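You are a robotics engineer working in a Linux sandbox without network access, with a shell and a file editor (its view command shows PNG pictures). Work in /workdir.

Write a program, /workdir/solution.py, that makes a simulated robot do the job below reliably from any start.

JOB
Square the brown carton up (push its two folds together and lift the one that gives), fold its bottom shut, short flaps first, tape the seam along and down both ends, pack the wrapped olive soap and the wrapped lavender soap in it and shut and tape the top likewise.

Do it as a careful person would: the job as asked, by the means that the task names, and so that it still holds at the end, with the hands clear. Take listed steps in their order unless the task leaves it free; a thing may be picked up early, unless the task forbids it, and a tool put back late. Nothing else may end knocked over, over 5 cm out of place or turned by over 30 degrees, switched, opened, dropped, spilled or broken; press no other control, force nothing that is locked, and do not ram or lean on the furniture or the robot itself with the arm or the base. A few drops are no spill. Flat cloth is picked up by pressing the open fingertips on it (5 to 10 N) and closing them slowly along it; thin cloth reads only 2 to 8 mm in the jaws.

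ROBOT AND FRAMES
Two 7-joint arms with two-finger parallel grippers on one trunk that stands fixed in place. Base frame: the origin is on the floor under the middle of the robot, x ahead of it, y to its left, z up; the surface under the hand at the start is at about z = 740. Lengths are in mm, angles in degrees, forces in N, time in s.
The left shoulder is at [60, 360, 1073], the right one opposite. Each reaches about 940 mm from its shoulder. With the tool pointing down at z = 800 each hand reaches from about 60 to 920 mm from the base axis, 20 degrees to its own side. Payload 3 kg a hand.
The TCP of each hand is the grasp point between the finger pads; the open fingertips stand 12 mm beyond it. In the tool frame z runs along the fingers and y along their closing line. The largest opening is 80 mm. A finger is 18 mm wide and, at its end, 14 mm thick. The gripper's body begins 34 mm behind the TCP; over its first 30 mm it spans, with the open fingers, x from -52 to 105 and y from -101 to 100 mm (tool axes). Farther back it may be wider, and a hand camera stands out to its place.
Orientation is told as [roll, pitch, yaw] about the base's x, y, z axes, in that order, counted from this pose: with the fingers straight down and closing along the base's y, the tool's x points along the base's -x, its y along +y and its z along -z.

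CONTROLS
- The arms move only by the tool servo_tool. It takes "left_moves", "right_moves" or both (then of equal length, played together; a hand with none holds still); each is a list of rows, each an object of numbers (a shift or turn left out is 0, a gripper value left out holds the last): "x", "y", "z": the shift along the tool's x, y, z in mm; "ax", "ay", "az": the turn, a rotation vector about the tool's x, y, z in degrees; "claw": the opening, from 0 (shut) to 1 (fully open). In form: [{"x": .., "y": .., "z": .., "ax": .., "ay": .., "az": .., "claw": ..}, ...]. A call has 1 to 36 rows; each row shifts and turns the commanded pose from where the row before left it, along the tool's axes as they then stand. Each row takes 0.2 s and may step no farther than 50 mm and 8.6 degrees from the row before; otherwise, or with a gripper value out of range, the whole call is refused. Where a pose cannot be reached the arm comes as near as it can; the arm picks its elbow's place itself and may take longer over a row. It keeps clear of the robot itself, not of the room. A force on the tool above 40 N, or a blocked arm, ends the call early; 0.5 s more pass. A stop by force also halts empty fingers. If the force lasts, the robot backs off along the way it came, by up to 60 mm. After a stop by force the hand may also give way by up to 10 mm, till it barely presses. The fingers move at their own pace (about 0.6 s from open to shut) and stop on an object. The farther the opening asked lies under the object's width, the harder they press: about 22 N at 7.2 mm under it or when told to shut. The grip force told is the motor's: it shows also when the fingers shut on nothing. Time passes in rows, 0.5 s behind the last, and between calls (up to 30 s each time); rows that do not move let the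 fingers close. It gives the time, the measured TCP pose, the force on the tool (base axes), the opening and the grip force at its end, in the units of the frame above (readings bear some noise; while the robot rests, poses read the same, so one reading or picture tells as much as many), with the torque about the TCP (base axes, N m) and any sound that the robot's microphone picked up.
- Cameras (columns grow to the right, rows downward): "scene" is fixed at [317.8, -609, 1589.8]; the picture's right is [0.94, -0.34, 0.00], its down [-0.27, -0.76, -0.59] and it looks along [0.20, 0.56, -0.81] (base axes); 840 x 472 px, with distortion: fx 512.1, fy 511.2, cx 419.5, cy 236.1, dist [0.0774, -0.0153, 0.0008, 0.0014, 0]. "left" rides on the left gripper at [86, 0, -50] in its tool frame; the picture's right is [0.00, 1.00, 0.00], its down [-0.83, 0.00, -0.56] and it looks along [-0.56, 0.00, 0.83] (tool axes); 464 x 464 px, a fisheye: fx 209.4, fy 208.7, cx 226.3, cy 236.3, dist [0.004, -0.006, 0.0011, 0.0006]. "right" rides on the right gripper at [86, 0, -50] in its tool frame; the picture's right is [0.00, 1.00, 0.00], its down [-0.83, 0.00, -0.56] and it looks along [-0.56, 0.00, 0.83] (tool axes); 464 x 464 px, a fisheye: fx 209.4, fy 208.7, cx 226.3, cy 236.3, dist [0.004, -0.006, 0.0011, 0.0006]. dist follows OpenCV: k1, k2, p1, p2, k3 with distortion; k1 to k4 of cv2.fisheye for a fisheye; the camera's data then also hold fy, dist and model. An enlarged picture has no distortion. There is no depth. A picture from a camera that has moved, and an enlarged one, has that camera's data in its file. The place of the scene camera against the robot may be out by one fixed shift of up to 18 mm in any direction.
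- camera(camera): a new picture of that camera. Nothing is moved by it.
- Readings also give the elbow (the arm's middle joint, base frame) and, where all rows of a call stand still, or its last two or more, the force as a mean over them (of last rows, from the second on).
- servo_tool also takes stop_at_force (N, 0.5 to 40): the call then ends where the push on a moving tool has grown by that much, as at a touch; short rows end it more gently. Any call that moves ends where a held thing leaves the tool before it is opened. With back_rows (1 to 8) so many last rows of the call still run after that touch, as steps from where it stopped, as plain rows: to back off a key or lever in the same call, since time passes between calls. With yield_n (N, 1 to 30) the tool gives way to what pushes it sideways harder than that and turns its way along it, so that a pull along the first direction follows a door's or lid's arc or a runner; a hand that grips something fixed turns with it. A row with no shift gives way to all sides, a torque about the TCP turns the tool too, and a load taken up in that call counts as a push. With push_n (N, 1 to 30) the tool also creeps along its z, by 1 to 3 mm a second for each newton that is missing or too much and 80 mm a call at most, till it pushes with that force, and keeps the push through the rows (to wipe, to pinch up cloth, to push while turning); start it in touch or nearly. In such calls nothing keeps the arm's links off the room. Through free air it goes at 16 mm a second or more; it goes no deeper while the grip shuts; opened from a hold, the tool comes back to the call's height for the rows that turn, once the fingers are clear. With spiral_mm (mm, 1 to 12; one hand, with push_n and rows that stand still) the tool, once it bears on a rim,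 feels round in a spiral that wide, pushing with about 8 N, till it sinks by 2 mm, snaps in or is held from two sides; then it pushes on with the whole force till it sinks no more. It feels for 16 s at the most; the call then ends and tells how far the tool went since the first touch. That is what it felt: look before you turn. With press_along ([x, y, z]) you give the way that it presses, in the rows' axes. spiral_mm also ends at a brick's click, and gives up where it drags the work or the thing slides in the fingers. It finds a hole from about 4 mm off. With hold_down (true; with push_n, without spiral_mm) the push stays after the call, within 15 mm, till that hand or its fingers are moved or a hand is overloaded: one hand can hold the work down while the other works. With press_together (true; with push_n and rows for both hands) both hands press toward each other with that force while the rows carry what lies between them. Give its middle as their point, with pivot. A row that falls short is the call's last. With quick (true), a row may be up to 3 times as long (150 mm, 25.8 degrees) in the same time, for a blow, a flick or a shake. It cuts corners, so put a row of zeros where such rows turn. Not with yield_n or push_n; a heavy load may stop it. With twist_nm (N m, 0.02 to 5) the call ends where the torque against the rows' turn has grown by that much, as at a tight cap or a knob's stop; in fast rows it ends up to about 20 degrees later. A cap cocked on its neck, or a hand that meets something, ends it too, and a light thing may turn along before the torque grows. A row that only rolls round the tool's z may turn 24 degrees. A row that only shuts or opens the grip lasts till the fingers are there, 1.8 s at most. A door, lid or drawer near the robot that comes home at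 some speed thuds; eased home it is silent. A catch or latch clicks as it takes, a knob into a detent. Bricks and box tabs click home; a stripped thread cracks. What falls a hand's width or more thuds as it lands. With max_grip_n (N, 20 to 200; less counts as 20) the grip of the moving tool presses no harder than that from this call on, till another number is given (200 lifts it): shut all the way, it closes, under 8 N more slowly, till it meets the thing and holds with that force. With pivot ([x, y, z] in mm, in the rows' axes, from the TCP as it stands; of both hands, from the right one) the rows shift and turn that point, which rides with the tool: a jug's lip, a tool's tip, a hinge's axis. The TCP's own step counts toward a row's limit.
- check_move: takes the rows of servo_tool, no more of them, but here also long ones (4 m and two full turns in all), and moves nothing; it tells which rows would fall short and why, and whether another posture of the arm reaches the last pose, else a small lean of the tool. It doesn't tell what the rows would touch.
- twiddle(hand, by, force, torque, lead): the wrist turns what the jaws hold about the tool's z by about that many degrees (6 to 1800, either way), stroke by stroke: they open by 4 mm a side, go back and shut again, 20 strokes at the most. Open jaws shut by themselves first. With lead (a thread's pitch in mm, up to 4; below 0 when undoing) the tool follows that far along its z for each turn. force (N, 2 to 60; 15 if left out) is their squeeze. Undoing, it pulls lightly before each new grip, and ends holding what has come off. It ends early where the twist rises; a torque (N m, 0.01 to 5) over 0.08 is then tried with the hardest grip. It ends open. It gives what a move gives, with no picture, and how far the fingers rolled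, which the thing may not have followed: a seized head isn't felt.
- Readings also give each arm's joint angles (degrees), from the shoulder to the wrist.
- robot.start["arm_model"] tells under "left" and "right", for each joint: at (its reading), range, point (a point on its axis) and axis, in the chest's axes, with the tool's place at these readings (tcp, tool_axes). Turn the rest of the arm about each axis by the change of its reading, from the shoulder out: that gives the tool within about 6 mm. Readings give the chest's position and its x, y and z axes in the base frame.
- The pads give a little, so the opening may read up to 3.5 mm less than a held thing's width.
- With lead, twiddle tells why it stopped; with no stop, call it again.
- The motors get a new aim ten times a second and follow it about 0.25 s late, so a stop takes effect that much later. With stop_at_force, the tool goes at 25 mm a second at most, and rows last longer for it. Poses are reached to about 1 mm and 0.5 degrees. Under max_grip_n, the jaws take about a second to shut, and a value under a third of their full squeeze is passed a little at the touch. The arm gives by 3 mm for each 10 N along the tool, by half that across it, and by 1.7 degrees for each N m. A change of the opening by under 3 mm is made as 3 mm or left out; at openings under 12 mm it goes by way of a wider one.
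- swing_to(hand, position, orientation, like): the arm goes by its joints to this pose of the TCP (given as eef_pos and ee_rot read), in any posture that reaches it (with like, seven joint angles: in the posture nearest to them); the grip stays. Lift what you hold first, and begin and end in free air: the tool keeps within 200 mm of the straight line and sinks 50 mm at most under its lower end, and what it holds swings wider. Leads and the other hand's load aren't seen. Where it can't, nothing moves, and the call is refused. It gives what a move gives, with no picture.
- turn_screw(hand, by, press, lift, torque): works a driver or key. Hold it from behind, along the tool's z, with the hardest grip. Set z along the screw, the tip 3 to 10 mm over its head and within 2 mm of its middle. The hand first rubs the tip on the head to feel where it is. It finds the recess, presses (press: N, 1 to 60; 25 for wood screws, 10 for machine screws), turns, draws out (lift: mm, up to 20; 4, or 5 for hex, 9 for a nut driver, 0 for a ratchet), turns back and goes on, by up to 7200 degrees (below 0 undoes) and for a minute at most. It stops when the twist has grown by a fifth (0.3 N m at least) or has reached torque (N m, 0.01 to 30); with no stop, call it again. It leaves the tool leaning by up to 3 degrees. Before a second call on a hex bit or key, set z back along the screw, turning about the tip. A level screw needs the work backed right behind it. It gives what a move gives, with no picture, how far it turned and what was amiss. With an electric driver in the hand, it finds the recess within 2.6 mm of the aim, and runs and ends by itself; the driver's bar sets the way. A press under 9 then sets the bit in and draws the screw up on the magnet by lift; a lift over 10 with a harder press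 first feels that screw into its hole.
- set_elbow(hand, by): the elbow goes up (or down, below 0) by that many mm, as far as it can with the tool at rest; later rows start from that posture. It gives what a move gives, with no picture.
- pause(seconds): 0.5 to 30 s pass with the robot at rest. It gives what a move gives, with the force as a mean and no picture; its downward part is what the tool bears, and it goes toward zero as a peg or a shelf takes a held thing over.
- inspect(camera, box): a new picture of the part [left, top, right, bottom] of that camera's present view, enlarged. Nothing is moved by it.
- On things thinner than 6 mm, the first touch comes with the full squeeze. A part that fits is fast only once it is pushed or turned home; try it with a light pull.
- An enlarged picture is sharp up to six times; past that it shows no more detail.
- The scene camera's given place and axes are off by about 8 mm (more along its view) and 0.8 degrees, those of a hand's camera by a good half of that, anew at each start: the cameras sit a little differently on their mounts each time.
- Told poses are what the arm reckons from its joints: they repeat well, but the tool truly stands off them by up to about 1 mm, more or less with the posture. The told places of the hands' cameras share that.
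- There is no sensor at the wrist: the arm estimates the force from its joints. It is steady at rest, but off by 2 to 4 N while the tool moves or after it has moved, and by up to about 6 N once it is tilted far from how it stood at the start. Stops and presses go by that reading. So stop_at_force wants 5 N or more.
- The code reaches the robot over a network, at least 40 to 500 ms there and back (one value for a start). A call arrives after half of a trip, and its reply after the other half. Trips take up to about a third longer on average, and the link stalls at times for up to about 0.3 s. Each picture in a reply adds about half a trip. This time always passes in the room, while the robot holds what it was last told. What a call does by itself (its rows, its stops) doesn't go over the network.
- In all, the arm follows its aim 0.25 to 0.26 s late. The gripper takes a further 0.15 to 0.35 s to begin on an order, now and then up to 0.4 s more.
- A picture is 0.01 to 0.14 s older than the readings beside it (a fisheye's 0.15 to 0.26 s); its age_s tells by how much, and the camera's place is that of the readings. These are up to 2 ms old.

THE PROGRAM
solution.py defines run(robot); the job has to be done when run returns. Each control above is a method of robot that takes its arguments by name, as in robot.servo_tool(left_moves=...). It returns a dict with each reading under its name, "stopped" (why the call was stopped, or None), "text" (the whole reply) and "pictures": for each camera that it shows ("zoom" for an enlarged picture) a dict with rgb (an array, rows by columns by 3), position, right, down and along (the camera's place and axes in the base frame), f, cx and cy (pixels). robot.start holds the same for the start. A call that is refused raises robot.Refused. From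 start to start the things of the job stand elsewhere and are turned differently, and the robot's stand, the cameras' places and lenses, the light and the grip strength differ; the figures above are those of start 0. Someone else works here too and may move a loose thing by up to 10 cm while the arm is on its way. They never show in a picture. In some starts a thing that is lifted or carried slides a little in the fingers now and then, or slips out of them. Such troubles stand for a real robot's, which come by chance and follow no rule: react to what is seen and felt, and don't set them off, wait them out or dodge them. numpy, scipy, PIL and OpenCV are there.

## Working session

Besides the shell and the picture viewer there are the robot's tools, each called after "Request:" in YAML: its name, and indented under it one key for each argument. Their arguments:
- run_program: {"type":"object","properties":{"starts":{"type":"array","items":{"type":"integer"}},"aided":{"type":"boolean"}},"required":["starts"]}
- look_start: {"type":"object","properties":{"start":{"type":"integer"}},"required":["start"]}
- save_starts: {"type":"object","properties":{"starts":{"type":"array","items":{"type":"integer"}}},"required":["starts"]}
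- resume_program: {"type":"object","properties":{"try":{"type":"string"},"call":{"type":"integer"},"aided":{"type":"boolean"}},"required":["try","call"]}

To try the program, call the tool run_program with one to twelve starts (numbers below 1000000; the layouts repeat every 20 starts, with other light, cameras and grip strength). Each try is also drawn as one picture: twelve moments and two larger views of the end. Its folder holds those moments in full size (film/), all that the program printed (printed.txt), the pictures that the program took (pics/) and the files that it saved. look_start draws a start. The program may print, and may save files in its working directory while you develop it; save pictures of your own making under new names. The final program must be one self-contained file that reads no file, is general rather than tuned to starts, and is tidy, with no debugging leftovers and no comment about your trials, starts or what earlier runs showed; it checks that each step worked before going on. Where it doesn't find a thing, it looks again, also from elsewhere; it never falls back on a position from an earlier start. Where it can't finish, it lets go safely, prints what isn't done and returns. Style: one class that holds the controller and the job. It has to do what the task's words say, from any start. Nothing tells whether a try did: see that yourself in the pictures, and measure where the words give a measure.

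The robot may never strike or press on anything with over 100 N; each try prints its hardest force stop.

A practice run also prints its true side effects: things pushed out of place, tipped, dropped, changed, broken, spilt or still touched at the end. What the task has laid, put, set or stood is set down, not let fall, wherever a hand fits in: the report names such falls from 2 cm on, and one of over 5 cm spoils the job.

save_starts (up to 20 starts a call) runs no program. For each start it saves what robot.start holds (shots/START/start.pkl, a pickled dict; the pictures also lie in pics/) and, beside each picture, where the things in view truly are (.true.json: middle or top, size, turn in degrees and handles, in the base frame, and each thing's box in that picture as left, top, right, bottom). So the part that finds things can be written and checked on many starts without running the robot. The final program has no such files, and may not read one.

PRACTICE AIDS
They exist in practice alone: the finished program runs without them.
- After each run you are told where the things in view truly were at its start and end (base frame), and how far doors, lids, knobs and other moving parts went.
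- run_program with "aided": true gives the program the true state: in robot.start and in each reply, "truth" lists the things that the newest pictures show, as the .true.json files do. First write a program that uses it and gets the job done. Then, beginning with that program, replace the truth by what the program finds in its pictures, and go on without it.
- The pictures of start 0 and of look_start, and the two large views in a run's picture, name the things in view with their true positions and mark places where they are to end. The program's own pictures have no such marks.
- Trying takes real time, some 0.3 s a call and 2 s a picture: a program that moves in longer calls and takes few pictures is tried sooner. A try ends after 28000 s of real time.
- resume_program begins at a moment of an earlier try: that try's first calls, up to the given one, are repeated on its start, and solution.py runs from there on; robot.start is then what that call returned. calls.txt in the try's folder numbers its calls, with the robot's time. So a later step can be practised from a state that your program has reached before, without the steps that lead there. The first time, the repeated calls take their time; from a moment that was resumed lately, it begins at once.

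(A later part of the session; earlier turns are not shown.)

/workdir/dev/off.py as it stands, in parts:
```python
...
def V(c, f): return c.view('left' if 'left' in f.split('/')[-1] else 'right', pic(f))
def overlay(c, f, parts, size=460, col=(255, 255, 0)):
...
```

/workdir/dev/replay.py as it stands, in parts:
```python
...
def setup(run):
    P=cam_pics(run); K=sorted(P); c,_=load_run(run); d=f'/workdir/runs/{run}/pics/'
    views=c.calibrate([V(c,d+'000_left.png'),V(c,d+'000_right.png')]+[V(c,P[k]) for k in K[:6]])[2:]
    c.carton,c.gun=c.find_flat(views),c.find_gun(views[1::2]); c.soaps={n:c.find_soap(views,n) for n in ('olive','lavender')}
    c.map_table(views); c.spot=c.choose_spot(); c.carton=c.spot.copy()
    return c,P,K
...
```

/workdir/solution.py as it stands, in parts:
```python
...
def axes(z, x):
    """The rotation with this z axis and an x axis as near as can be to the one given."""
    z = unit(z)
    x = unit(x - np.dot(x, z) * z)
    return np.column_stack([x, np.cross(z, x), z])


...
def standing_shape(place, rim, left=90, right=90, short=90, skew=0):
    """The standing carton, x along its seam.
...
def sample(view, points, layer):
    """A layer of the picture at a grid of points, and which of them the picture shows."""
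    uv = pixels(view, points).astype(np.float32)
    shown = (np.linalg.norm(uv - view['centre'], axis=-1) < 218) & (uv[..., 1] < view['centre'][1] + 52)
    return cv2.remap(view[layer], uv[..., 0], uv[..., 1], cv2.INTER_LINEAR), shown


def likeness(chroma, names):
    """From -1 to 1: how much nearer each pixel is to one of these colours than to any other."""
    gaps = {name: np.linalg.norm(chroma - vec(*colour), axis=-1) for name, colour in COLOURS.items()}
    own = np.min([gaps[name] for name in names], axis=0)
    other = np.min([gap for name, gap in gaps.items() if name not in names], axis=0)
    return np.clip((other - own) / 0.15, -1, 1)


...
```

View /workdir/tmp/a.jpg

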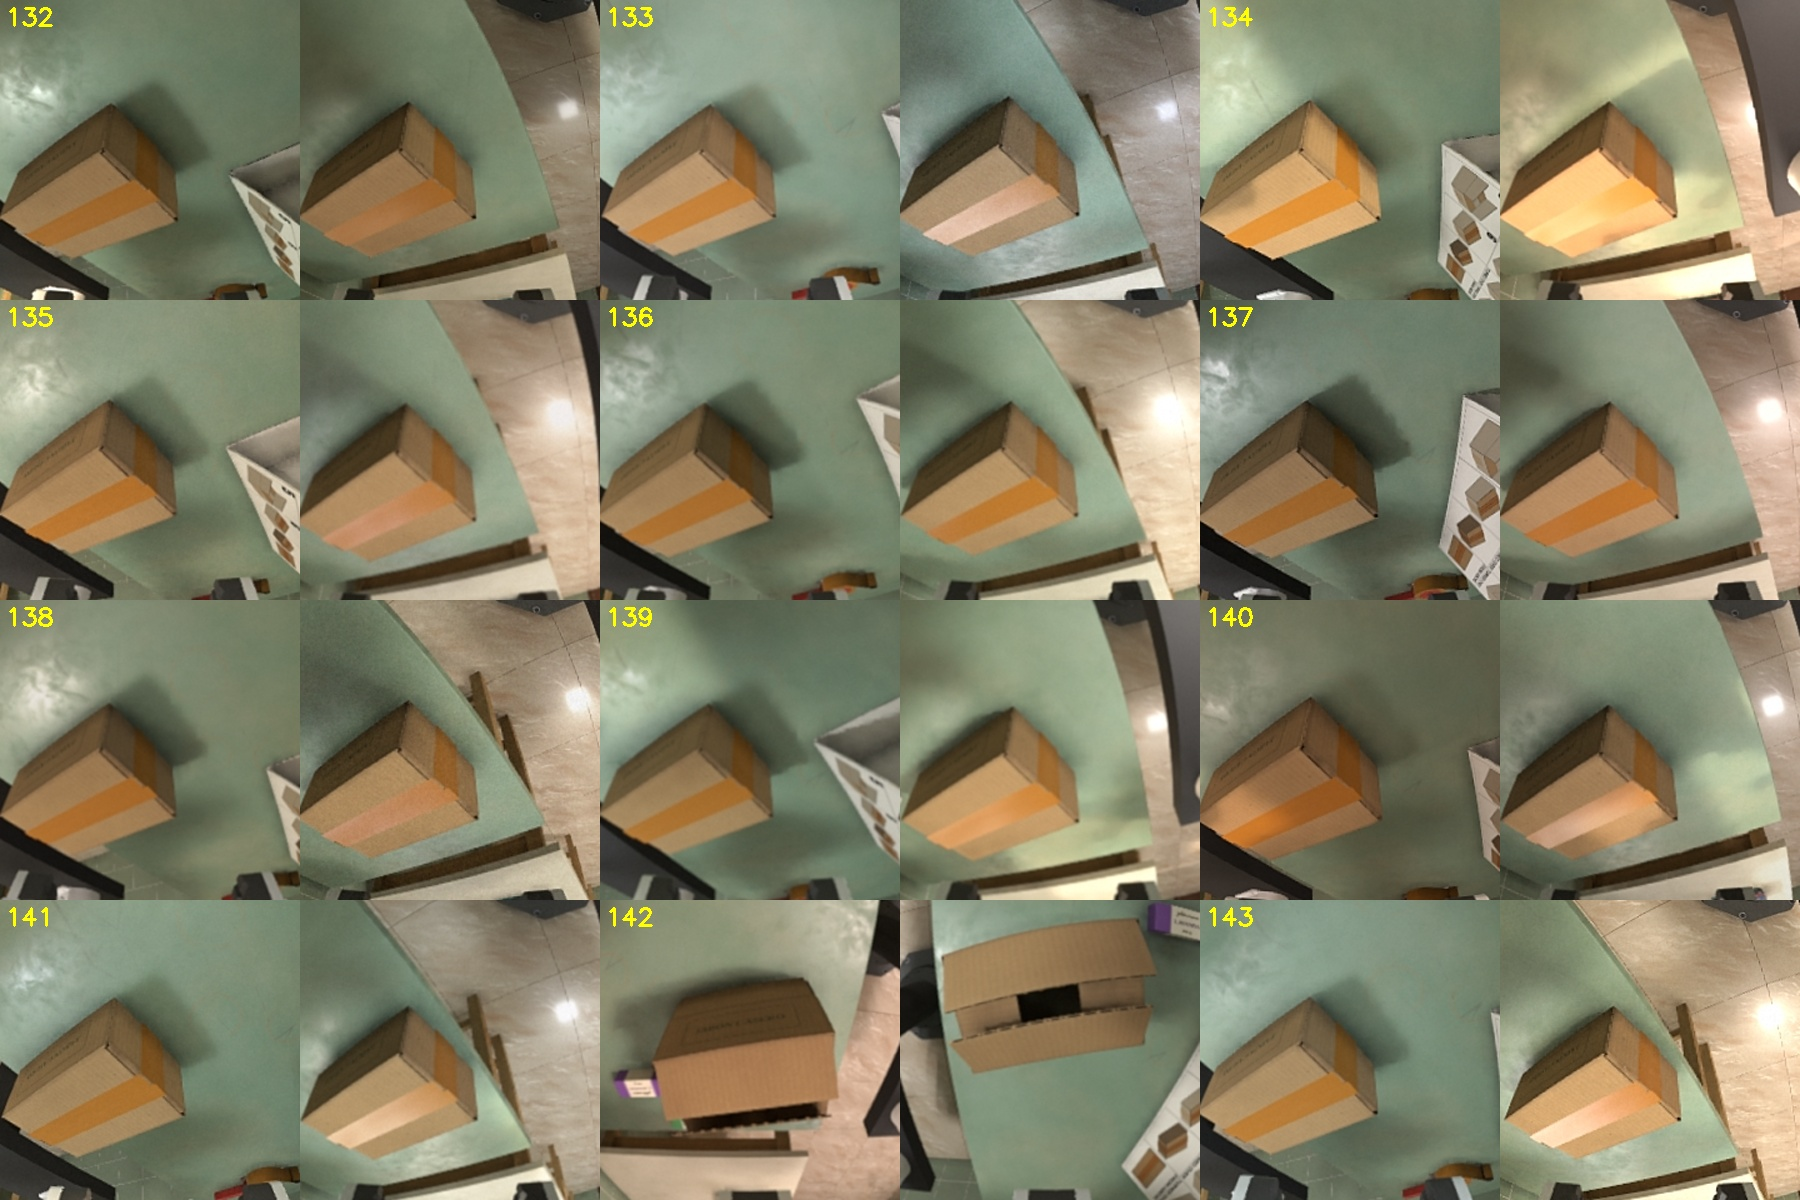

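View /workdir/runs/080_start142/film.png

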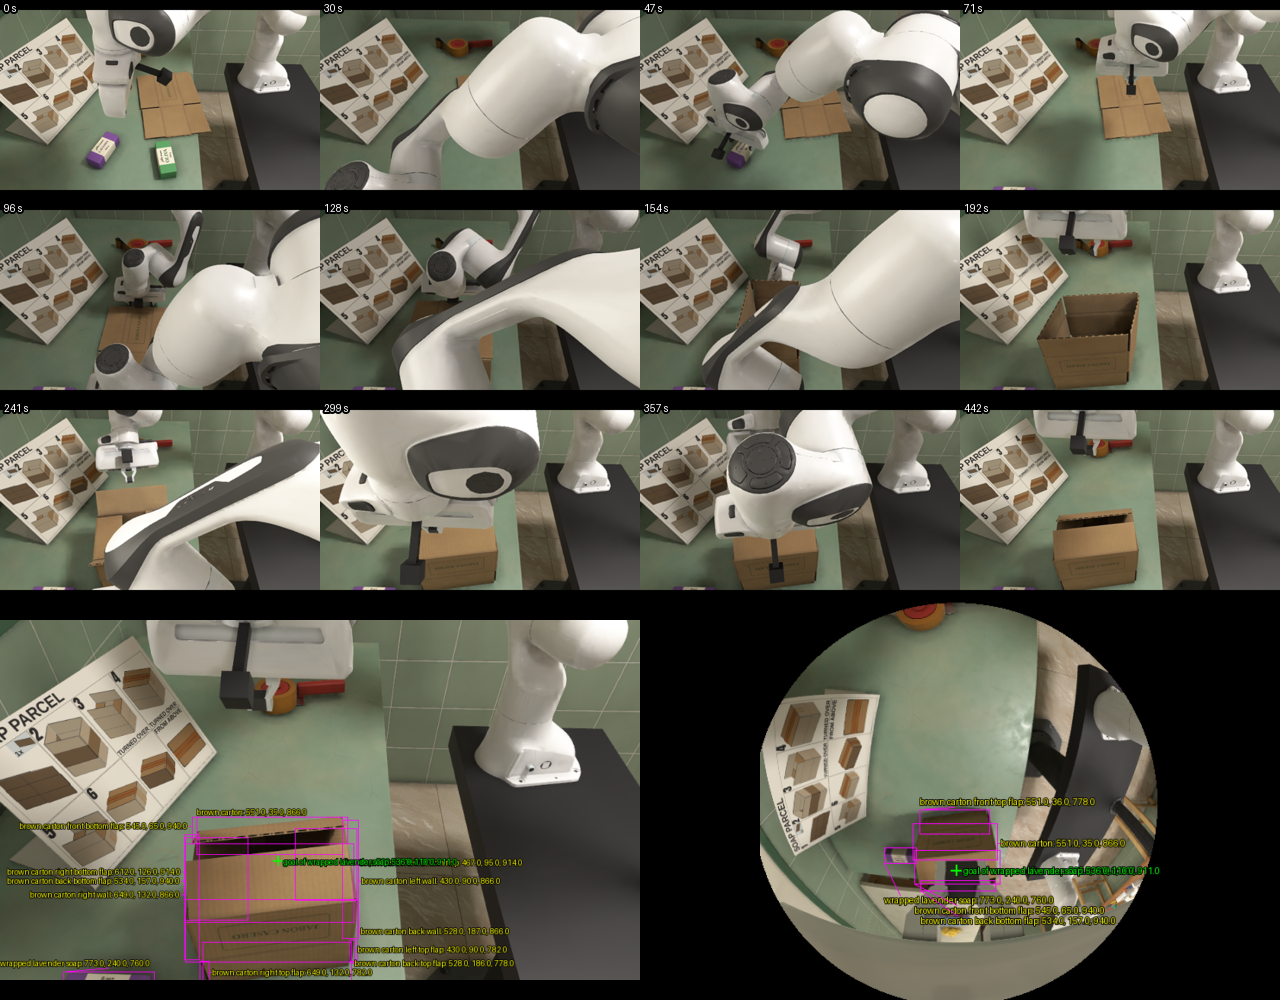

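```bash
cd /workdir && sed -n 145,164p solution.py && sed -n 460,508p solution.py && sed -n 915,945p solution.py && sed -n 1018,1104p solution.py; cat dev/replay.py; python3 dev/replay.py 080_start142
```

```text
    corners = ((-HALF_LENGTH, 0), (HALF_LENGTH, 0), (x - HALF_LENGTH, z), (x + HALF_LENGTH, z))
    return [placed(place, [(a, y, b) for a, b in corners for y in (-125, 125)])]


def standing_shape(place, rim, left=90, right=90, short=90, skew=0):
    """The standing carton, x along its seam.

    The angles tell how far its upper flaps are folded in, and how far its end walls stand askew.
    """
    parts = [block((-HALF_LENGTH, HALF_LENGTH), (-HALF_WIDTH, HALF_WIDTH), (TABLE - rim, 1))]
    short = min(short, 90)
    for side, long in ((1, min(left, 90)), (-1, min(right, 90))):
        parts.append(vec(*((x, side * (HALF_WIDTH - 1 - r * sin(long)), r * cos(long))
                           for x in (-107, 107) for r in (0, FLAP))))
        parts.append(vec(*((side * (HALF_LENGTH - 1 - r * sin(short)), y, r * cos(short) - 4)
                           for y in (-72, 72) for r in (0, FLAP))))
    shear = vec((1, 0, 0), (sin(skew), cos(skew), 0), (0, 0, 1))
    return [placed(place, part @ shear, rim) for part in parts]


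        self.mount = {'left': errors[:6], 'right': errors[6:]}
        return [self.mounted(view, self.mount[view['hand']]) for view in views]

    @staticmethod
    def fit(views, colours, shape, guess, steps, plain=0):
        """Move a shape (convex parts, the first few plain ones of other colours) till it best covers these colours.

        It starts from the guess, or from the best of several. Gives the shape's parameters and a grade up to 1:
        the share of it that has the colour, less that of its surround. Overexposed pixels never count against it.
        """
        guesses, steps, frames = np.atleast_2d(vec(*guess)), vec(*steps), []
        corners = np.vstack([part for guess in guesses for part in shape(guess)])
        middle = (corners.min(0) + corners.max(0)) / 2
        radius = np.linalg.norm(corners - middle, axis=1).max() + 3 * steps[0]
        for view in views:
            facing = axes(middle - view['position'], view['axes'][:, 0])
            focal = 170 * np.linalg.norm(middle - view['position']) / radius
            grid = (np.arange(400) - 200) / focal
            rays = np.stack(np.broadcast_arrays(grid[None, :], grid[:, None], 1.0), -1) @ facing.T
            (chroma, shown), (glare, _) = (sample(view, view['position'] + rays, key) for key in ('chroma', 'glare'))
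            weight = np.maximum(likeness(chroma, colours), glare - 1) * shown
            frames.append((view['position'], facing, focal, weight.astype(np.float32)))

        def outlines(values):
            parts = shape(values)
            for position, facing, focal, weight in frames:
                mask = np.zeros(weight.shape, np.uint8)
                for k in np.argsort([-np.linalg.norm(part.mean(0) - position) for part in parts]):
                    local = (parts[k] - position) @ facing
                    uv = np.rint(16 * (local[:, :2] / np.maximum(local[:, 2:], 10) * focal + 200)).astype(np.int32)
                    cv2.fillConvexPoly(mask, cv2.convexHull(uv), int(k >= plain), shift=4)
                yield mask, weight

        def cost(values):
            return -sum(float(weight[mask > 0].sum()) for mask, weight in outlines(values))

        guess = min(guesses, key=cost)
        for scale in (1, 0.4, 0.15):
            simplex = np.vstack([guess, guess + np.diag(steps * scale)])
            guess = minimize(cost, guess, method='Nelder-Mead',
                             options={'initial_simplex': simplex, 'xatol': 0.1, 'fatol': 1e9}).x
        inside, around = [], []
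        for mask, weight in outlines(guess):
            inside.append(weight[(mask > 0) & (weight != 0)] > 0)
            around.append(weight[(cv2.dilate(mask, np.ones((21, 21))) > cv2.dilate(mask, np.ones((7, 7))))] > 0)
        inside, around = np.concatenate(inside), np.concatenate(around)
        return guess, inside.mean() - around.mean() if len(inside) > 500 else 0.0

    @staticmethod

    # ---- turning the carton ----

    def fit_standing(self, views):
        """The standing carton's place, the angles of its flaps and its skew, and how well these fit."""
        found = vec(*self.carton, 0)
        for angles in (-42, 0, 46, 85), range(-54, 91, 12):
            guesses = [(*found[:3], *flaps, found[-1]) for flaps in itertools.product(angles, angles, (0, 90))]
            found, grade = self.fit(views, ['card', 'roll'], lambda p: standing_shape(p, self.rim, *p[3:]),
                                    guesses, (12, 12, 5, -10, -10, 0, 6))
        return found, grade

    def see_standing(self):
        """Find the standing carton anew: flaps that lean in show from the sides, those that lean out from above.

        The left hand ends over the carton, the right one out of the way.
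        """
        for _ in range(3):
            views = self.watch(self.carton, self.rim)
            self.both([[(self.at(0, 0, 250) - aside * Y, leaning(hand, 0)) for hand, aside in zip(HANDS, (35, 360))]])
            found, grade = self.fit_standing(views + self.look('left'))
            if grade > 0.62:
                self.carton, self.long_flaps, self.short_flaps, self.skew = found[:3], found[3:5], *found[5:]
                return
            self.rise()
            for patch in self.patches(self.overview(2), ['card', 'roll'], self.rim, bridge=4)[:1]:
                x, y, yaw = long_axis(patch)[0]
                self.carton = vec(x, y, self.carton[2] + wrap(yaw - self.carton[2], 180))
        raise RuntimeError('the carton does not stand as it should')

    def pinch(self, middle, half, yaw, roll, tilt=0):

    # ---- folding the flaps ----

    def at(self, along, across, height):
        """A point over the standing carton: along its seam, to the left of it, above its rim."""
        return placed(self.carton, (along, across, height), self.rim)

    def mirrored(self, across, height, lean, along=0):
        return [tip(self.at(side * along, side * across, height), rot(Z, self.carton[2]) @ leaning(hand, lean))
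                for hand, side in HANDS.items()]

    def spread_long_flaps(self):
        """Bend the long flaps outward, so that a hand fits between them, and draw the walls square by them."""
        shear = 75 * sin(self.skew)

        def pushing(angle, along):
            return self.mirrored(66 + 46 * sin(angle), 46 * cos(angle) + 4 * sin(angle), 20, along)

        square = -2 * np.sign(shear)
        self.both([self.mirrored(50, 120, 20, shear)], opening=0)
        self.both([self.mirrored(50, 46, 20, shear)], step=15)
        self.both([pushing(angle, np.interp(angle, (15, 60), (shear, square))) for angle in np.linspace(0, 85, 15)],
                  step=8, loaded=True)
        self.both([pushing(angle, square) for angle in (70, 50, 25)] + [self.mirrored(90, 130, 20)],
                  step=12, loaded=True)
        self.see_standing()
        self.need(self.long_flaps.max() < -22, 'the long flaps do not stay open')

    def fold_short_flaps(self):
        """Stroke both short flaps in at once, so far past flat that they spring back to flat.

        Each hand works with its inner finger and holds against the other: the carton slides easily.
        """
        def fingers(out, height):
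            return [tip(self.at(side * out, 0, height), rot(Z, self.carton[2]) @ rot(Y, side * 10) @ leaning(hand, 0),
                        (0, -54, 12)) for hand, side in HANDS.items()]

        def stroking(angle):
            radius = 62 - angle * 0.26
            return fingers(111.5 - radius * sin(angle) + 2 * cos(angle), radius * cos(angle) + 2 * sin(angle) - 4)

        self.both([fingers(135, 130), fingers(130, 60)], opening=80)
        self.both([stroking(angle) for angle in range(0, 91, 10)], step=7, loaded=True)
        self.both([fingers(72, -36)], step=5, loaded=True, stop_at_force=25)
        self.both([fingers(90, -36)], step=4, loaded=True)
        self.both([fingers(72, -36), fingers(72, 25), fingers(90, 130)], step=12, loaded=True)
        self.see_standing()
        self.need(self.short_flaps > 45, 'the short flaps do not fold in')

    def fold_long_flaps(self):
        """Push both long flaps up from outside and down flat; they go down only if the short ones lie flat.

        The fingers lean out farther than the flaps, or they would lift the carton by the flaps' edges.
        A flap that is in already is pressed down from the first, to hold the carton against the other hand.
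        """
        def pushing(angle):
            radius = 44 - angle / 40
            return self.mirrored(76 - radius * sin(angle) + 6 * cos(angle), radius * cos(angle) + 4 * sin(angle),
                                 max(50 - angle / 2, 25))

        under = min(42, FLAP * cos(self.long_flaps.min()) - 15)
        folding = [self.mirrored(across, height, 50) for across, height in ((170, 130), (170, under), (120, under))]
        folding += map(pushing, range(0, 91, 6))
        holding = [self.mirrored(70, 130, 25), self.mirrored(60, 60, 25)] + [self.mirrored(38, 1, 25)] * 17
        is_in = self.long_flaps > 20
        way = [[held[k] if is_in[k] else pushed[k] for k in range(2)] for pushed, held in zip(folding, holding)]
        self.both(way[:2], opening=0)
        if is_in.any():
            self.both([[way[2 if is_in[k] else 1][k] for k in range(2)]], step=4, loaded=True)
        self.both(way[2:] + [self.mirrored(34, height, 25) for height in (3, 1.5, 0)], step=7, loaded=True)
        self.both([pushing(angle) for angle in (80, 65, 50)] + [self.mirrored(100, 130, 25)], step=12, loaded=True)
        self.see_standing()
        self.need(self.long_flaps.min() > 22 and self.long_flaps.mean() > 33, 'the long flaps do not fold in')

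    def fold_flaps(self):
        """Fold the short flaps in and then the long ones, going on from however they stand."""
        def attempt():
            if self.long_flaps.max() < 10 or self.short_flaps < 45:
                if self.long_flaps.max() > -22:
                    self.spread_long_flaps()
                self.fold_short_flaps()
            self.fold_long_flaps()

        self.persist(attempt, self.regain, tries=6)

    # ---- handling the tape gun ----

"""replay.py RUN_start: refit the standing carton at each look of a final build's run"""
exec(open('/workdir/dev/off.py').read())
import builtins
def setup(run):
    P=cam_pics(run); K=sorted(P); c,_=load_run(run); d=f'/workdir/runs/{run}/pics/'
    views=c.calibrate([V(c,d+'000_left.png'),V(c,d+'000_right.png')]+[V(c,P[k]) for k in K[:6]])[2:]
    c.carton,c.gun=c.find_flat(views),c.find_gun(views[1::2]); c.soaps={n:c.find_soap(views,n) for n in ('olive','lavender')}
    c.map_table(views); c.spot=c.choose_spot(); c.carton=c.spot.copy()
    return c,P,K
if __name__=='__main__':
  for run in sys.argv[1:]:
    c,P,K=setup(run); T={int(l.split()[0]):float(l.split()[1]) for l in open(f'/workdir/runs/{run}/calls.txt') if l[0].isdigit()}
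    for a,b,d in zip(K,K[1:],K[2:]):
        pa,pd=(json.load(open(P[k][:-4]+'.json'))['position'] for k in (a,d))
        if b==a+1 and d==b+3 and 'left' in P[d] and abs(pd[2]-pa[2]-55)<8:
            c.rim=TABLE+HEIGHT+2 if pa[2]<1130 else TABLE+FLAP+HEIGHT
            c.carton=vec(pa[0],pa[1]-257,8)
            f,g=c.fit_standing([V(c,P[k]) for k in (a,b,d)]); print(run[-3:],d,T[d],c.rim,f,round(g,2),flush=True)
calib 322 714 0.33 [-2.89, -0.2, 4.92, -0.32, 0.16, 0.04, -2.48, 2.58, 1.79, -0.1, -0.17, 0.03]
table front 336.0 left 450.0
142 100 169.3 917.0 [548.9  84.1   0.9 -29.6 -30.   90.    1.4] 0.71
142 114 192.2 917.0 [541.6 110.3   7.4  -1.5   2.6   0.   16.7] 0.8
142 126 211.8 917.0 [543.7 112.1  10.9 -40.2 -39.8   0.    0.3] 0.81
142 139 236.9 917.0 [542.3 111.1  11.9 -41.6 -33.6  90.    0.9] 0.87
142 150 260.1 917.0 [543.  111.   10.8  20.1  46.3  90.    0.7] 0.87
142 159 269.6 917.0 [543.1 111.   10.9  24.2  46.   90.    1.2] 0.86
142 171 295.0 917.0 [541.6 112.2  11.2  19.8  53.1  90.    1.2] 0.86
142 180 304.7 917.0 [541.9 111.9  11.1  18.6  53.3  90.    1.1] 0.86
142 192 329.2 917.0 [541.6 110.5  11.2  18.3  53.7  90.    1.7] 0.85
142 201 337.8 917.0 [541.1 110.   11.3  18.2  53.7  90.    1.8] 0.86
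142 213 364.1 917.0 [540.4 113.3  11.4  21.3  53.7  90.    1.7] 0.85
142 222 374.2 917.0 [540.2 113.4  11.   18.8  54.4  90.    1.6] 0.85
142 234 402.3 917.0 [540.  113.5  11.4  17.8  54.   90.    2.2] 0.85
142 243 413.1 917.0 [539.8 113.3  11.5  19.8  54.8  90.    1.6] 0.85
142 255 439.5 917.0 [539.6 111.6  11.3  18.   53.9  90.    2.2] 0.85
```

```bash
cd /workdir && cat dev/off.py; sed -n 1,42p solution.py; sed -n 188,215p solution.py; sed -n 394,459p solution.py
```

```text
import sys, pickle, json, time, glob
exec(''.join(open(f).read() for f in sorted(glob.glob('/workdir/src/*.py'))) + open('/workdir/dev/dbg.py').read())
class Fake: pass
def pic(f):
    p = json.load(open(f[:-4] + '.json')); p['rgb'] = cv2.imread(f)[:, :, ::-1].copy(); return p
def load_run(prefix, stage=None):
    d = sorted(glob.glob(f'/workdir/runs/{prefix}*'))[0]
    r = Fake(); r.start = pickle.load(open('/workdir/shots/0/start.pkl', 'rb')); c = Packer(r)
    if stage: c.__dict__.update(pickle.load(open(glob.glob(f'{d}/state_{stage}_*.pkl')[0], 'rb')))
    fs = [f for f in sorted(glob.glob(d + '/pics/*.png')) if ('left' in f or 'right' in f) and not f.split('/')[-1].startswith('000')]
    return c, {f.split('/')[-1][:-4]: f for f in fs}
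def V(c, f): return c.view('left' if 'left' in f.split('/')[-1] else 'right', pic(f))
def overlay(c, f, parts, size=460, col=(255, 255, 0)):
    v = V(c, f); P = np.vstack(parts); m = (P.min(0) + P.max(0)) / 2; r = np.linalg.norm(P - m, axis=1).max() * 1.15
    R = axes(m - v['position'], v['axes'][:, 0]); fo = size / 2 * np.linalg.norm(m - v['position']) / r
    g = (np.arange(size) - size / 2) / fo; rays = np.stack(np.broadcast_arrays(g[None, :], g[:, None], 1.0), -1) @ R.T
    v['bgr'] = cv2.imread(f); im, shown = sample(v, v['position'] + rays, 'bgr'); im = im.copy(); im[~shown] //= 2
    for p in parts:
        l = (p - v['position']) @ R; uv = l[:, :2] / l[:, 2:] * fo + size / 2
        cv2.polylines(im, [cv2.convexHull(np.rint(uv * 16).astype(np.int32))], True, col, 1, cv2.LINE_AA, 4)
    return im
def cam_pics(run):
    """call number -> picture file"""
    d=f'/workdir/runs/{run}'
    calls=[int(l.split()[0]) for l in open(d+'/calls.txt') if l.strip().endswith('camera') and l[0].isdigit()]
    fs=[f for f in sorted(glob.glob(d+'/pics/*.png'),key=lambda f:int(f.split('/')[-1].split('_')[0])) if not f.split('/')[-1].startswith('000')]
    assert len(calls)==len(fs),(len(calls),len(fs))
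    return dict(zip(calls,fs))
"""Square up a flat carton, shut and tape its bottom, pack two soaps, shut and tape its top.

Lengths are in mm, angles in degrees, forces in N. A pose is a pair (position, rotation matrix).
A thing's place is (x, y, yaw). The hand cameras do all the seeing.
"""
import contextlib
import functools
import itertools
import math
import re

import cv2
import numpy as np
from scipy.optimize import least_squares, minimize
from scipy.spatial.transform import Rotation

X, Y, Z = np.eye(3)
TOOL_DOWN = np.diag([-1.0, 1.0, -1.0])
HANDS = {'left': 1, 'right': -1}
SHOULDERS = {'left': (60, 360), 'right': (60, -360)}
TABLE = 740.0
FINGERTIP = (0, 0, 12)

# The carton: outer half length and half width, crease to crease height, length of a flap.
HALF_LENGTH, HALF_WIDTH, HEIGHT, FLAP = 113.0, 78.0, 101.0, 76.0
END_WALL = 150.0
SOAP = (120.0, 52.0, 40.0)
# Width and height of a soap lying flat and on its edge, and the benefit of the doubt that each is given.
SOAP_LIES = ((SOAP[1], SOAP[2], 0.03), (SOAP[2], SOAP[1], 0.0))
# In the tape gun's frame: where it is held, and the middle of its roller. The hand leans back over the
# handle: that lengthens the pads' bite on it and leaves the gun next to no room to droop.
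GUN_GRIP, GUN_ROLLER, GUN_LEAN = (-40.0, -17.0, 30.0), (141.3, -50.3, 26.0), 17.0
# Roll and pitch of a fallen gun: on either side, leaning on something, or on its edge in one of three ways.
GUN_LIES = ((0, 0), (180, 0), (0, 40), (180, 40), (90, -7), (-90, -21), (-90, 49))

# Colours as (log red/green, log blue/green), counted from those of the table top.
COLOURS = {'table': (0.0, 0.0), 'grey': (0.15, 0.14), 'floor': (0.26, 0.04), 'card': (0.34, -0.18),
           'olive': (-0.37, -0.26), 'lavender': (0.49, 0.69), 'red': (1.05, -0.04), 'roll': (0.58, -0.6)}
CELL = 4.0
MAP_X, MAP_Y = np.arange(120, 1000, CELL), np.arange(-950, 750, CELL)


    return [origin + part @ turn.T for part in gun_parts()]


def pixels(view, points):
    """Where points of the room fall in a fisheye picture."""
    local = (np.asarray(points, float) - view['position']) @ view['axes']
    r = np.hypot(local[..., 0], local[..., 1]) + 1e-9
    t = np.arctan2(r, local[..., 2])
    k = view['dist']
    gain = t * (1 + t ** 2 * (k[0] + t ** 2 * (k[1] + t ** 2 * (k[2] + t ** 2 * k[3])))) / r
    return local[..., :2] * gain[..., None] * view['focal'] + view['centre']


def sample(view, points, layer):
    """A layer of the picture at a grid of points, and which of them the picture shows."""
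    uv = pixels(view, points).astype(np.float32)
    shown = (np.linalg.norm(uv - view['centre'], axis=-1) < 218) & (uv[..., 1] < view['centre'][1] + 52)
    return cv2.remap(view[layer], uv[..., 0], uv[..., 1], cv2.INTER_LINEAR), shown


def likeness(chroma, names):
    """From -1 to 1: how much nearer each pixel is to one of these colours than to any other."""
    gaps = {name: np.linalg.norm(chroma - vec(*colour), axis=-1) for name, colour in COLOURS.items()}
    own = np.min([gaps[name] for name in names], axis=0)
    other = np.min([gap for name, gap in gaps.items() if name not in names], axis=0)
    return np.clip((other - own) / 0.15, -1, 1)


    # ---- seeing ----

    def look(self, *hands):
        """A view from each of these hands' cameras, taken at rest."""
        self.call('pause', seconds=0.5)
        return [self.view(hand, self.call('camera', camera=hand)['pictures'][hand]) for hand in hands]

    def view(self, hand, picture):
        smooth = cv2.GaussianBlur(picture['rgb'].astype(np.float32), (0, 0), 0.7) + 2
        chroma = np.log(smooth[..., ::2] / smooth[..., 1:2])
        if hand not in self.table_colour:
            middle = chroma[40:280, 80:390].reshape(-1, 2)
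            colour = np.median(middle[middle[:, 0] < -0.06], axis=0)
            for _ in range(4):
                colour = np.median(middle[np.linalg.norm(middle - colour, axis=1) < 0.1], axis=0)
            self.table_colour[hand] = colour
        told = np.column_stack([picture['right'], picture['down'], picture['along']])
        view = {'hand': hand, 'told': (vec(*picture['position']), Rotation.from_matrix(told).as_matrix()),
                'focal': vec(picture['f'], picture['fy']), 'centre': vec(picture['cx'], picture['cy']),
                'dist': vec(*picture['dist']), 'chroma': chroma - self.table_colour[hand],
                'grey': cv2.cvtColor(picture['rgb'], cv2.COLOR_RGB2GRAY),
                'glare': (smooth[..., 0] > 250).astype(np.float32)}
        return self.mounted(view, self.mount[hand])

    @staticmethod
    def mounted(view, error):
        """The view with its camera shifted and turned on its mount by this much."""
        position, told = view['told']
        turn = Rotation.from_rotvec(np.radians(error[3:])).as_matrix()
        return dict(view, position=position + told @ error[:3], axes=told @ turn)

    def calibrate(self, views):
        """Find how each camera sits on its mount: rays to the same detail in two views must meet."""
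        sift, found = cv2.SIFT_create(1500, contrastThreshold=0.02, enable_precise_upscale=True), []
        for view in views:
            mask = np.zeros_like(view['grey'])
            cv2.circle(mask, tuple(int(c) for c in view['centre']), 210, 255, -1)
            mask[int(view['centre'][1]) + 50:] = 0
            points, marks = sift.detectAndCompute(view['grey'], mask)
            flat = (vec(*(point.pt for point in points)) - view['centre']) / view['focal']
            flat = cv2.fisheye.undistortPoints(flat[:, None], np.eye(3), view['dist'])[:, 0]
            rays = np.column_stack([flat, np.ones(len(flat))])
            found.append((rays / np.linalg.norm(rays, axis=1, keepdims=True), marks))
        pairs = []
        for i, j in itertools.combinations(range(len(views)), 2):
            good = [(a.queryIdx, a.trainIdx) for a, b in cv2.BFMatcher().knnMatch(found[i][1], found[j][1], k=2)
                    if a.distance < 0.75 * b.distance]
            if good:
                pairs.append((i, j, found[i][0][[a for a, _ in good]], found[j][0][[b for _, b in good]]))

        def misses(errors):
            cameras = [self.mounted(view, errors[:6] if view['hand'] == 'left' else errors[6:]) for view in views]
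            result = []
            for i, j, first, second in pairs:
                a, b = first @ cameras[i]['axes'].T, second @ cameras[j]['axes'].T
                base = unit(cameras[j]['position'] - cameras[i]['position'])
                across_a, across_b = np.cross(base, a), np.cross(base, b)
                result.append(210 * np.sum(across_a * b, 1) / np.sqrt(np.sum(across_a ** 2 + across_b ** 2, 1)))
            return np.concatenate(result)

        errors, spread = np.zeros(12), np.tile([4, 4, 4, 0.4, 0.4, 0.4], 2)
        for limit in (7, 1.5, 0.8):
            keep = np.abs(misses(errors)) < limit
            errors = least_squares(lambda e: np.concatenate([misses(e)[keep], 0.5 * e / spread]), errors,
                                   loss='soft_l1', f_scale=0.3, x_scale=spread).x
        self.need(keep.sum() > 40, 'the cameras see too little detail to be calibrated')
```

```bash
cd /workdir && cat > tmp/v142.py <<'E'
import sys
sys.argv=['x']
__name__='m'
exec(open('/workdir/dev/replay.py').read())
c,P,K=setup('080_start142')
c.rim=917.0
ks=[k for k in K if k<=171][-3:]
ims=[]
row=[]
for k in ks:
    row.append(overlay(c,P[k],standing_shape((541.6,112.2,11.2),917.0,19.8,53.1,90,1.2)))
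ims.append(np.hstack(row)); row=[]
for k in ks:
    v=V(c,P[k]); 
    parts=standing_shape((541.6,112.2,11.2),917.0,53,53.1,90,1.2)
    Pp=np.vstack(parts); m=(Pp.min(0)+Pp.max(0))/2; r=np.linalg.norm(Pp-m,axis=1).max()*1.15; size=460
    R=axes(m-v['position'],v['axes'][:,0]); fo=size/2*np.linalg.norm(m-v['position'])/r
    g=(np.arange(size)-size/2)/fo; rays=np.stack(np.broadcast_arrays(g[None,:],g[:,None],1.0),-1)@R.T
    ch,sh=sample(v,v['position']+rays,'chroma'); w=likeness(ch,['card','roll'])*sh
    im=cv2.cvtColor(((w+1)*127).astype(np.uint8),cv2.COLOR_GRAY2BGR)
    for p in parts:
        l=(p-v['position'])@R; uv=l[:,:2]/l[:,2:]*fo+size/2
        cv2.polylines(im,[cv2.convexHull(np.rint(uv*16).astype(np.int32))],True,(0,0,255),1,cv2.LINE_AA,4)
    row.append(im)
ims.append(np.hstack(row))
cv2.imwrite('/workdir/tmp/a.jpg',np.vstack(ims))
E
python3 tmp/v142.py; sed -n 845,853p solution.py
```

```text
calib 322 714 0.33 [-2.89, -0.2, 4.92, -0.32, 0.16, 0.04, -2.48, 2.58, 1.79, -0.1, -0.17, 0.03]
table front 336.0 left 450.0
        raise RuntimeError('the flat carton does not slide to the work spot')

    def watch(self, middle, height):
        """Views of the carton from above its left and its right side."""
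        for hand, side in HANDS.items():
            self.swing(hand, (vec(middle[0], middle[1] + side * 160, height + 220), leaning(hand, 15)))
        return self.look(*HANDS)

    def see_tube(self):
```

View /workdir/tmp/a.jpg

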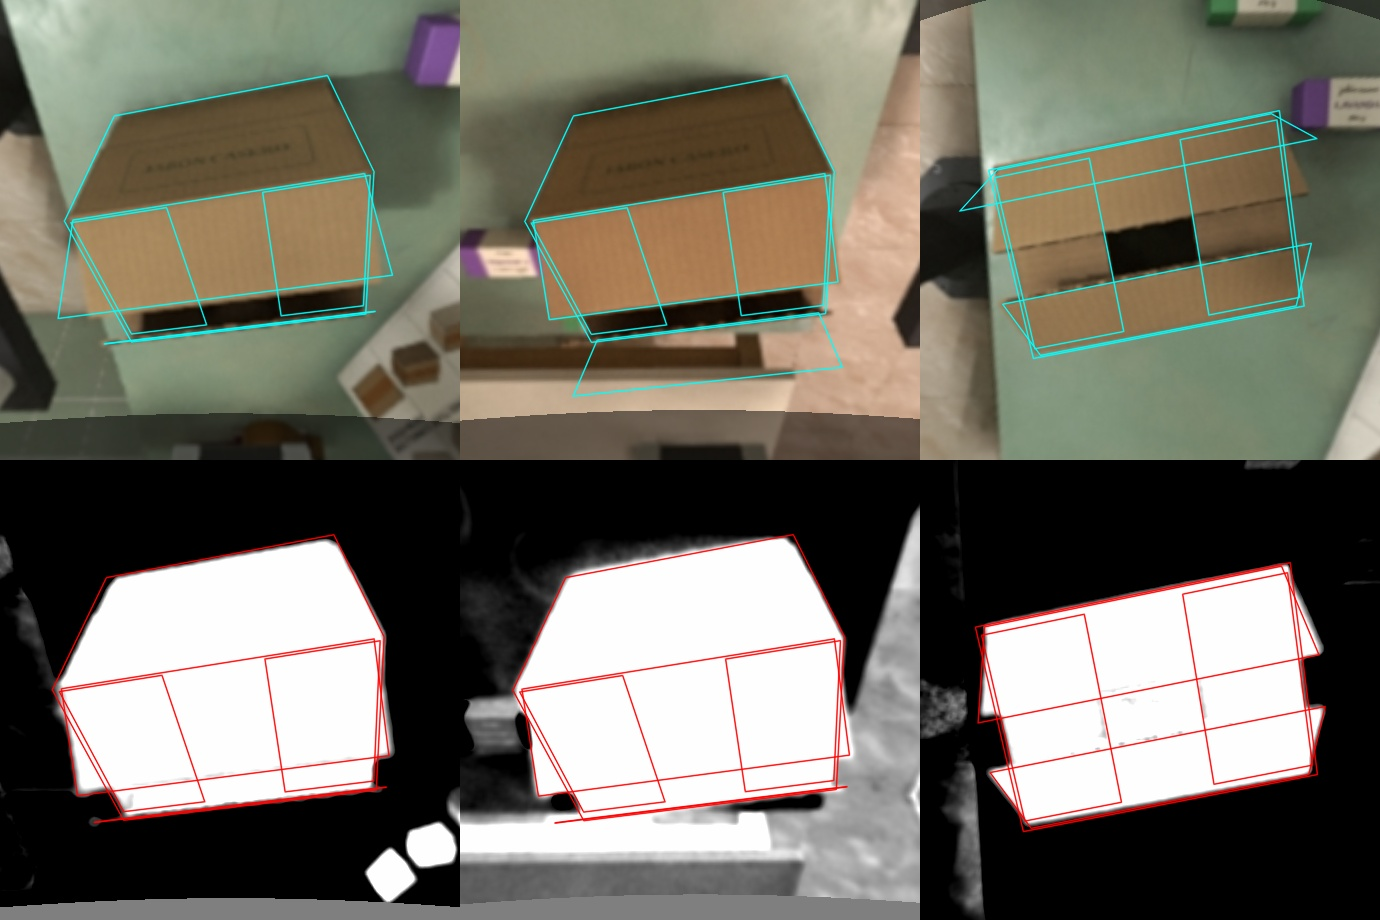

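```bash
cd /workdir && nproc && sed -n 260,277p solution.py && sed -n 505,538p solution.py && sed -n 599,684p solution.py; grep -n "self.fit(" solution.py; ls runs | awk -F_ '{print $1}' | uniq -c | tail -8
```

```text
2
    """Drives the two arms and does the job; a step that fails raises RuntimeError, a lost thing LookupError."""

    def __init__(self, robot):
        self.robot = robot
        self.state = dict(robot.start)
        self.aim = {hand: self.pose(hand) for hand in HANDS}
        self.heard = []
        self.mount = {hand: np.zeros(6) for hand in HANDS}
        self.table_colour = {}
        self.ground = self.fixtures = self.obstacles = self.spot = self.sweep = None
        self.carton = self.tube = self.gun = self.gun_home = None
        self.soaps = {}
        self.rim = TABLE + FLAP + HEIGHT
        self.long_flaps = np.zeros(2)
        self.short_flaps = self.skew = self.gun_slip = 0.0

    # ---- moving ----

        inside, around = np.concatenate(inside), np.concatenate(around)
        return guess, inside.mean() - around.mean() if len(inside) > 500 else 0.0

    @staticmethod
    def plan(views, colours, z):
        """For each cell of the map, at height z: how many views show these colours there, and how many see it."""
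        hits = seen = 0
        for view in views:
            chroma, shown = sample(view, map_points(z), 'chroma')
            hits, seen = hits + (shown & (likeness(chroma, colours) > 0)), seen + shown
        return hits, seen

    def patches(self, views, colours, z, bridge=1):
        """The patches that have these colours at height z in most of the views that see them."""
        hits, seen = self.plan(views, colours, z)
        mask = cv2.morphologyEx((hits > 0.6 * seen).astype(np.uint8), cv2.MORPH_OPEN, np.ones((2, 2)))
        return blobs(cv2.morphologyEx(mask, cv2.MORPH_CLOSE, np.ones((bridge, bridge))))

    def find_flat(self, views):
        """The flat carton's place; the slots between its upper flaps tell its two folds apart."""
        for patch in self.patches(views, ['card'], TABLE + 10, bridge=4)[:2]:
            guess, length, width = long_axis(patch)
            if length < 250 or width < 150:
                continue
            place, grade = self.fit(views, ['card'], flat_shape, guess, (12, 12, 5))
            if grade > 0.7:
                strip = np.stack(np.meshgrid(np.arange(-60, 61), np.r_[-115:-60, 60:115], [10]), -1)[:, :, 0]
                shade = 0
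                for view in views:
                    grey, shown = sample(view, placed(place, strip), 'grey')
                    shade = shade + (grey * shown).sum(0) / np.maximum(shown.sum(0), 1) * shown.all(1).mean()
                return place + vec(0, 0, 0 if shade[15:36].min() < shade[85:106].min() else 180)
        return None

    def overview(self, count=1):
        """Views of the whole table from up to three places for each hand."""
        views, stands = [], ((500, 240, 1160, 0, 0), (480, 230, 1090, 45, -12), (620, 300, 1120, 90, 28))
        for x, y, z, turn, lean in stands[:count]:
            poses = [(vec(x, side * y - 40, z), rot(Z, side * (90 - turn)) @ leaning(hand, lean))
                     for hand, side in HANDS.items()]
            self.move(*([pose] for pose in poses), opening=80)
            views += self.look(*HANDS)
        return views

    def survey(self):
        views = [self.view(hand, self.robot.start['pictures'][hand]) for hand in HANDS]
        self.both([[self.shifted(hand, -30, 30 * side, 70) for hand, side in HANDS.items()]])
        views = self.calibrate(views + self.overview(3))[2:]
        for _ in range(3):
            self.carton, self.gun = self.find_flat(views), self.find_gun(views[1::2])
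            self.soaps = {name: self.find_soap(views, name) for name in ('olive', 'lavender')}
            if all(thing is not None for thing in (self.carton, self.gun, *self.soaps.values())):
                break
            views = self.overview(3)
        else:
            raise RuntimeError('the carton, the tape gun and both soaps are not all to be seen')
        self.gun_home = self.gun
        self.map_table(views)
        self.spot = self.choose_spot()
        self.sweep = [self.carton]
        for _ in range(3):
            self.sweep += list(self.route_flat(self.sweep[-1]))

    def map_table(self, views):
        """For each cell of the map: how far it lies within the table's edge, and how far from what must stay."""
        hits, seen = self.plan(views, ['table'], TABLE)
        bare = cv2.morphologyEx((hits > 0.4 * seen).astype(np.uint8), cv2.MORPH_OPEN, np.ones((4, 4)))
        free = blobs(bare)[0]
        front = np.percentile([free[free[:, 1] == y, 0].min() for y in np.unique(free[:, 1]) if abs(y) < 350], 25)
        side = np.median([free[free[:, 0] == x, 1].max() for x in np.unique(free[:, 0]) if front < x < front + 300])
        top = ((MAP_X[:, None] >= front) & (MAP_Y[None, :] <= side)).astype(np.uint8)
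        gun = footprint([placed(self.gun, block((-153, 153), (-62, 62), [0]))])
        loose = footprint(flat_shape(self.carton) + [np.vstack(soap_shape(soap)) for soap in self.soaps.values()])
        known = bare | cv2.dilate(loose, np.ones((11, 11))) | cv2.dilate(gun, np.ones((17, 17)))
        fixed = cv2.morphologyEx(top & (1 - known), cv2.MORPH_OPEN, np.ones((6, 6)))
        self.ground, self.fixtures, self.obstacles = depth(top), depth(1 - fixed), depth(1 - (fixed | gun))

    def choose_spot(self):
        """Where to work: on the table, with room for the gun, and placed and turned so that the right arm can tape."""
        def merit(place):
            square = (*place[:2], 0)
            lack = min(room(self.ground, square, (-113, 113), (-113, 250)) - 20,
                       room(self.fixtures, place, (-130, 195), (-120, 80)) - 15,
                       room(self.fixtures, square, (-130, 130), (-505, 130)) - 15, 0)
            return 10 * lack - 0.3 * abs(place[0] - 560) - 0.3 * abs(place[1] - 110) - max(0, 650 - sum(place[:2]))

        grid = itertools.product(range(450, 661, 10), range(0, 201, 10))
        return max((vec(x, y, np.interp(x, (480, 560), (12, 7))) for x, y in grid), key=merit)

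    def choose_parking(self, name, packing):
        """A place for this soap: out of the way of the work, and where the tilted left hand can take it to pack it.

        The first must hold till the soap is packed, the second only when it is.
        """
        soap = self.soaps[name][:3]
        others = [part for key, place in self.soaps.items() if key != name for part in soap_shape(place)]
        zones = (((-140, 140), (-280, 140)), ((-55, 55), (0, 290)), ((-260, 260), (-60, 60)))
        parts = [placed(self.spot, block(xs, ys, [0])) for xs, ys in zones]
        parts += [np.vstack(flat_shape(place)) for place in self.sweep]
        idle, beside = depth(1 - footprint(parts)), depth(1 - footprint(others))
        carton = placed(self.carton if packing else self.spot, block((-115, 115), (-127, 127), [0]))
        around = depth(1 - footprint([carton]))

        def merit(place):
            wrist = placed(place, (150, 0, 0))[:2]
            reach, wrist_reach = np.linalg.norm(vec(place[:2], wrist) - SHOULDERS['left'], axis=1)
            lack = min(room(self.ground, place, (-60, 60), (-26, 26)) - 12,
                       room(beside, place, (-60, 60), (-55, 55)) - 10,
                       room(self.obstacles, place, (-130, 70), (-105, 105)) - 25, 740 - reach, reach - 345, 0)
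            in_the_way = min(room(idle, place, (-60, 60), (-26, 26)) - 10, 0)
            awkward = min(room(around, place, (-130, 180), (-90, 90)) - 10, 770 - wrist_reach, wrist_reach - reach - 40,
                          room(self.obstacles, place, (0, 180), (-105, 105)) - 25, wrist[1] - self.spot[1] - 210, 0)
            lack += awkward if packing else in_the_way + max(awkward, -10) / 2
            return 20 * lack - 0.3 * np.linalg.norm(place[:2] - soap[:2]) + 160 * np.array_equal(place[:2], soap[:2])

        choices = [vec(x, y, yaw) for x in range(380, 800, 15) for y in range(200, 520, 10) for yaw in (-90, -40, 0)]
        choices += [soap + (0, 0, turn) for turn in (-180, 0, 180) if -160 < soap[2] + turn < 45]
        return max(choices, key=merit)

    def hover(self, hand, place, ahead=0, height=220, tilt=15):
529:            place, grade = self.fit(views, ['card'], flat_shape, guess, (12, 12, 5))
550:                    place, grade = self.fit([view], [name], shape, (*(a + b) / 2, heading(a - b)), (6, 6, 6), plain=1)
568:                place, grade = self.fit(views, ['roll', 'red'], lambda p: gun_shape(p)[1:], guess, (8, 8, 5))
588:            return self.fit(views, ['roll', 'red'], gun_shape, guesses, (15, 15, 8, 12, 8), plain=1)
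857:            fits = [self.fit(views, ['card'], tube_shape, (*self.tube[:3], angle), (15, 15, 4, 10))
923:            found, grade = self.fit(views, ['card', 'roll'], lambda p: standing_shape(p, self.rim, *p[3:]),
      1 073
      1 074
      1 075
     12 076
      1 077
      1 078
     12 079
     12 080
```

```bash
cd /workdir && sed -n 216,245p solution.py && cat dev/ed.py && grep -ln "def fit(" src/*.py && grep -ln "def fit_standing" src/*.py && grep -n -E "long_flaps|short_flaps|self.skew" solution.py
```

```text
def map_points(z):
    return np.stack(np.broadcast_arrays(MAP_X[:, None], MAP_Y[None, :], float(z)), axis=-1)


def cells(points):
    """Points of the room as (column, row) of the table's map."""
    points = np.asarray(points, float)
    return np.rint(np.stack([points[..., 1] - MAP_Y[0], points[..., 0] - MAP_X[0]], -1) / CELL).astype(np.int32)


def footprint(parts):
    """The cells of the map that these convex parts cover."""
    mask = np.zeros((len(MAP_X), len(MAP_Y)), np.uint8)
    for part in parts:
        cv2.fillConvexPoly(mask, cv2.convexHull(cells(part)), 1)
    return mask


def depth(mask):
    """How far each cell lies within a mask; below zero outside it."""
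    return CELL * (cv2.distanceTransform(mask, cv2.DIST_L2, 5) - cv2.distanceTransform(1 - mask, cv2.DIST_L2, 5))


def room(field, place, xs, ys):
    """The least value of a map over a rectangle in a thing's own frame."""
    grid = np.stack(np.meshgrid(np.linspace(*xs, 12), np.linspace(*ys, 12), [0]), -1).reshape(-1, 3)
    column, row = cells(placed(place, grid)).T
    return field[row.clip(0, len(MAP_X) - 1), column.clip(0, len(MAP_Y) - 1)].min()


def sub(f, a, b):
    f = '/workdir/src/' + f.removesuffix('.py') + '.py' if '/' not in f else f
    s = open(f).read(); assert s.count(a) == 1, (f, s.count(a), a[:60]); open(f, 'w').write(s.replace(a, b))
def cut(f, a, b, new):
    """replace from the start of a up to (not including) b"""
    f = '/workdir/src/' + f.removesuffix('.py') + '.py' if '/' not in f else f
    s = open(f).read(); i = s.index(a); j = s.index(b, i + 1) if b else len(s); open(f, 'w').write(s[:i] + new + s[j:])
src/b_ctl.py
src/e_shut.py
273:        self.long_flaps = np.zeros(2)
274:        self.short_flaps = self.skew = self.gun_slip = 0.0
937:                self.carton, self.long_flaps, self.short_flaps, self.skew = found[:3], found[3:5], *found[5:]
1009:            height, lean = (-30, 30) if self.long_flaps.min() > 20 else (-45, 55)
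1029:    def spread_long_flaps(self):
1031:        shear = 75 * sin(self.skew)
1044:        self.need(self.long_flaps.max() < -22, 'the long flaps do not stay open')
1046:    def fold_short_flaps(self):
1065:        self.need(self.short_flaps > 45, 'the short flaps do not fold in')
1067:    def fold_long_flaps(self):
1078:        under = min(42, FLAP * cos(self.long_flaps.min()) - 15)
1082:        is_in = self.long_flaps > 20
1090:        self.need(self.long_flaps.min() > 22 and self.long_flaps.mean() > 33, 'the long flaps do not fold in')
1095:            if self.long_flaps.max() < 10 or self.short_flaps < 45:
1096:                if self.long_flaps.max() > -22:
1097:                    self.spread_long_flaps()
1098:                self.fold_short_flaps()
1099:            self.fold_long_flaps()
1446:        self.spread_long_flaps()
```

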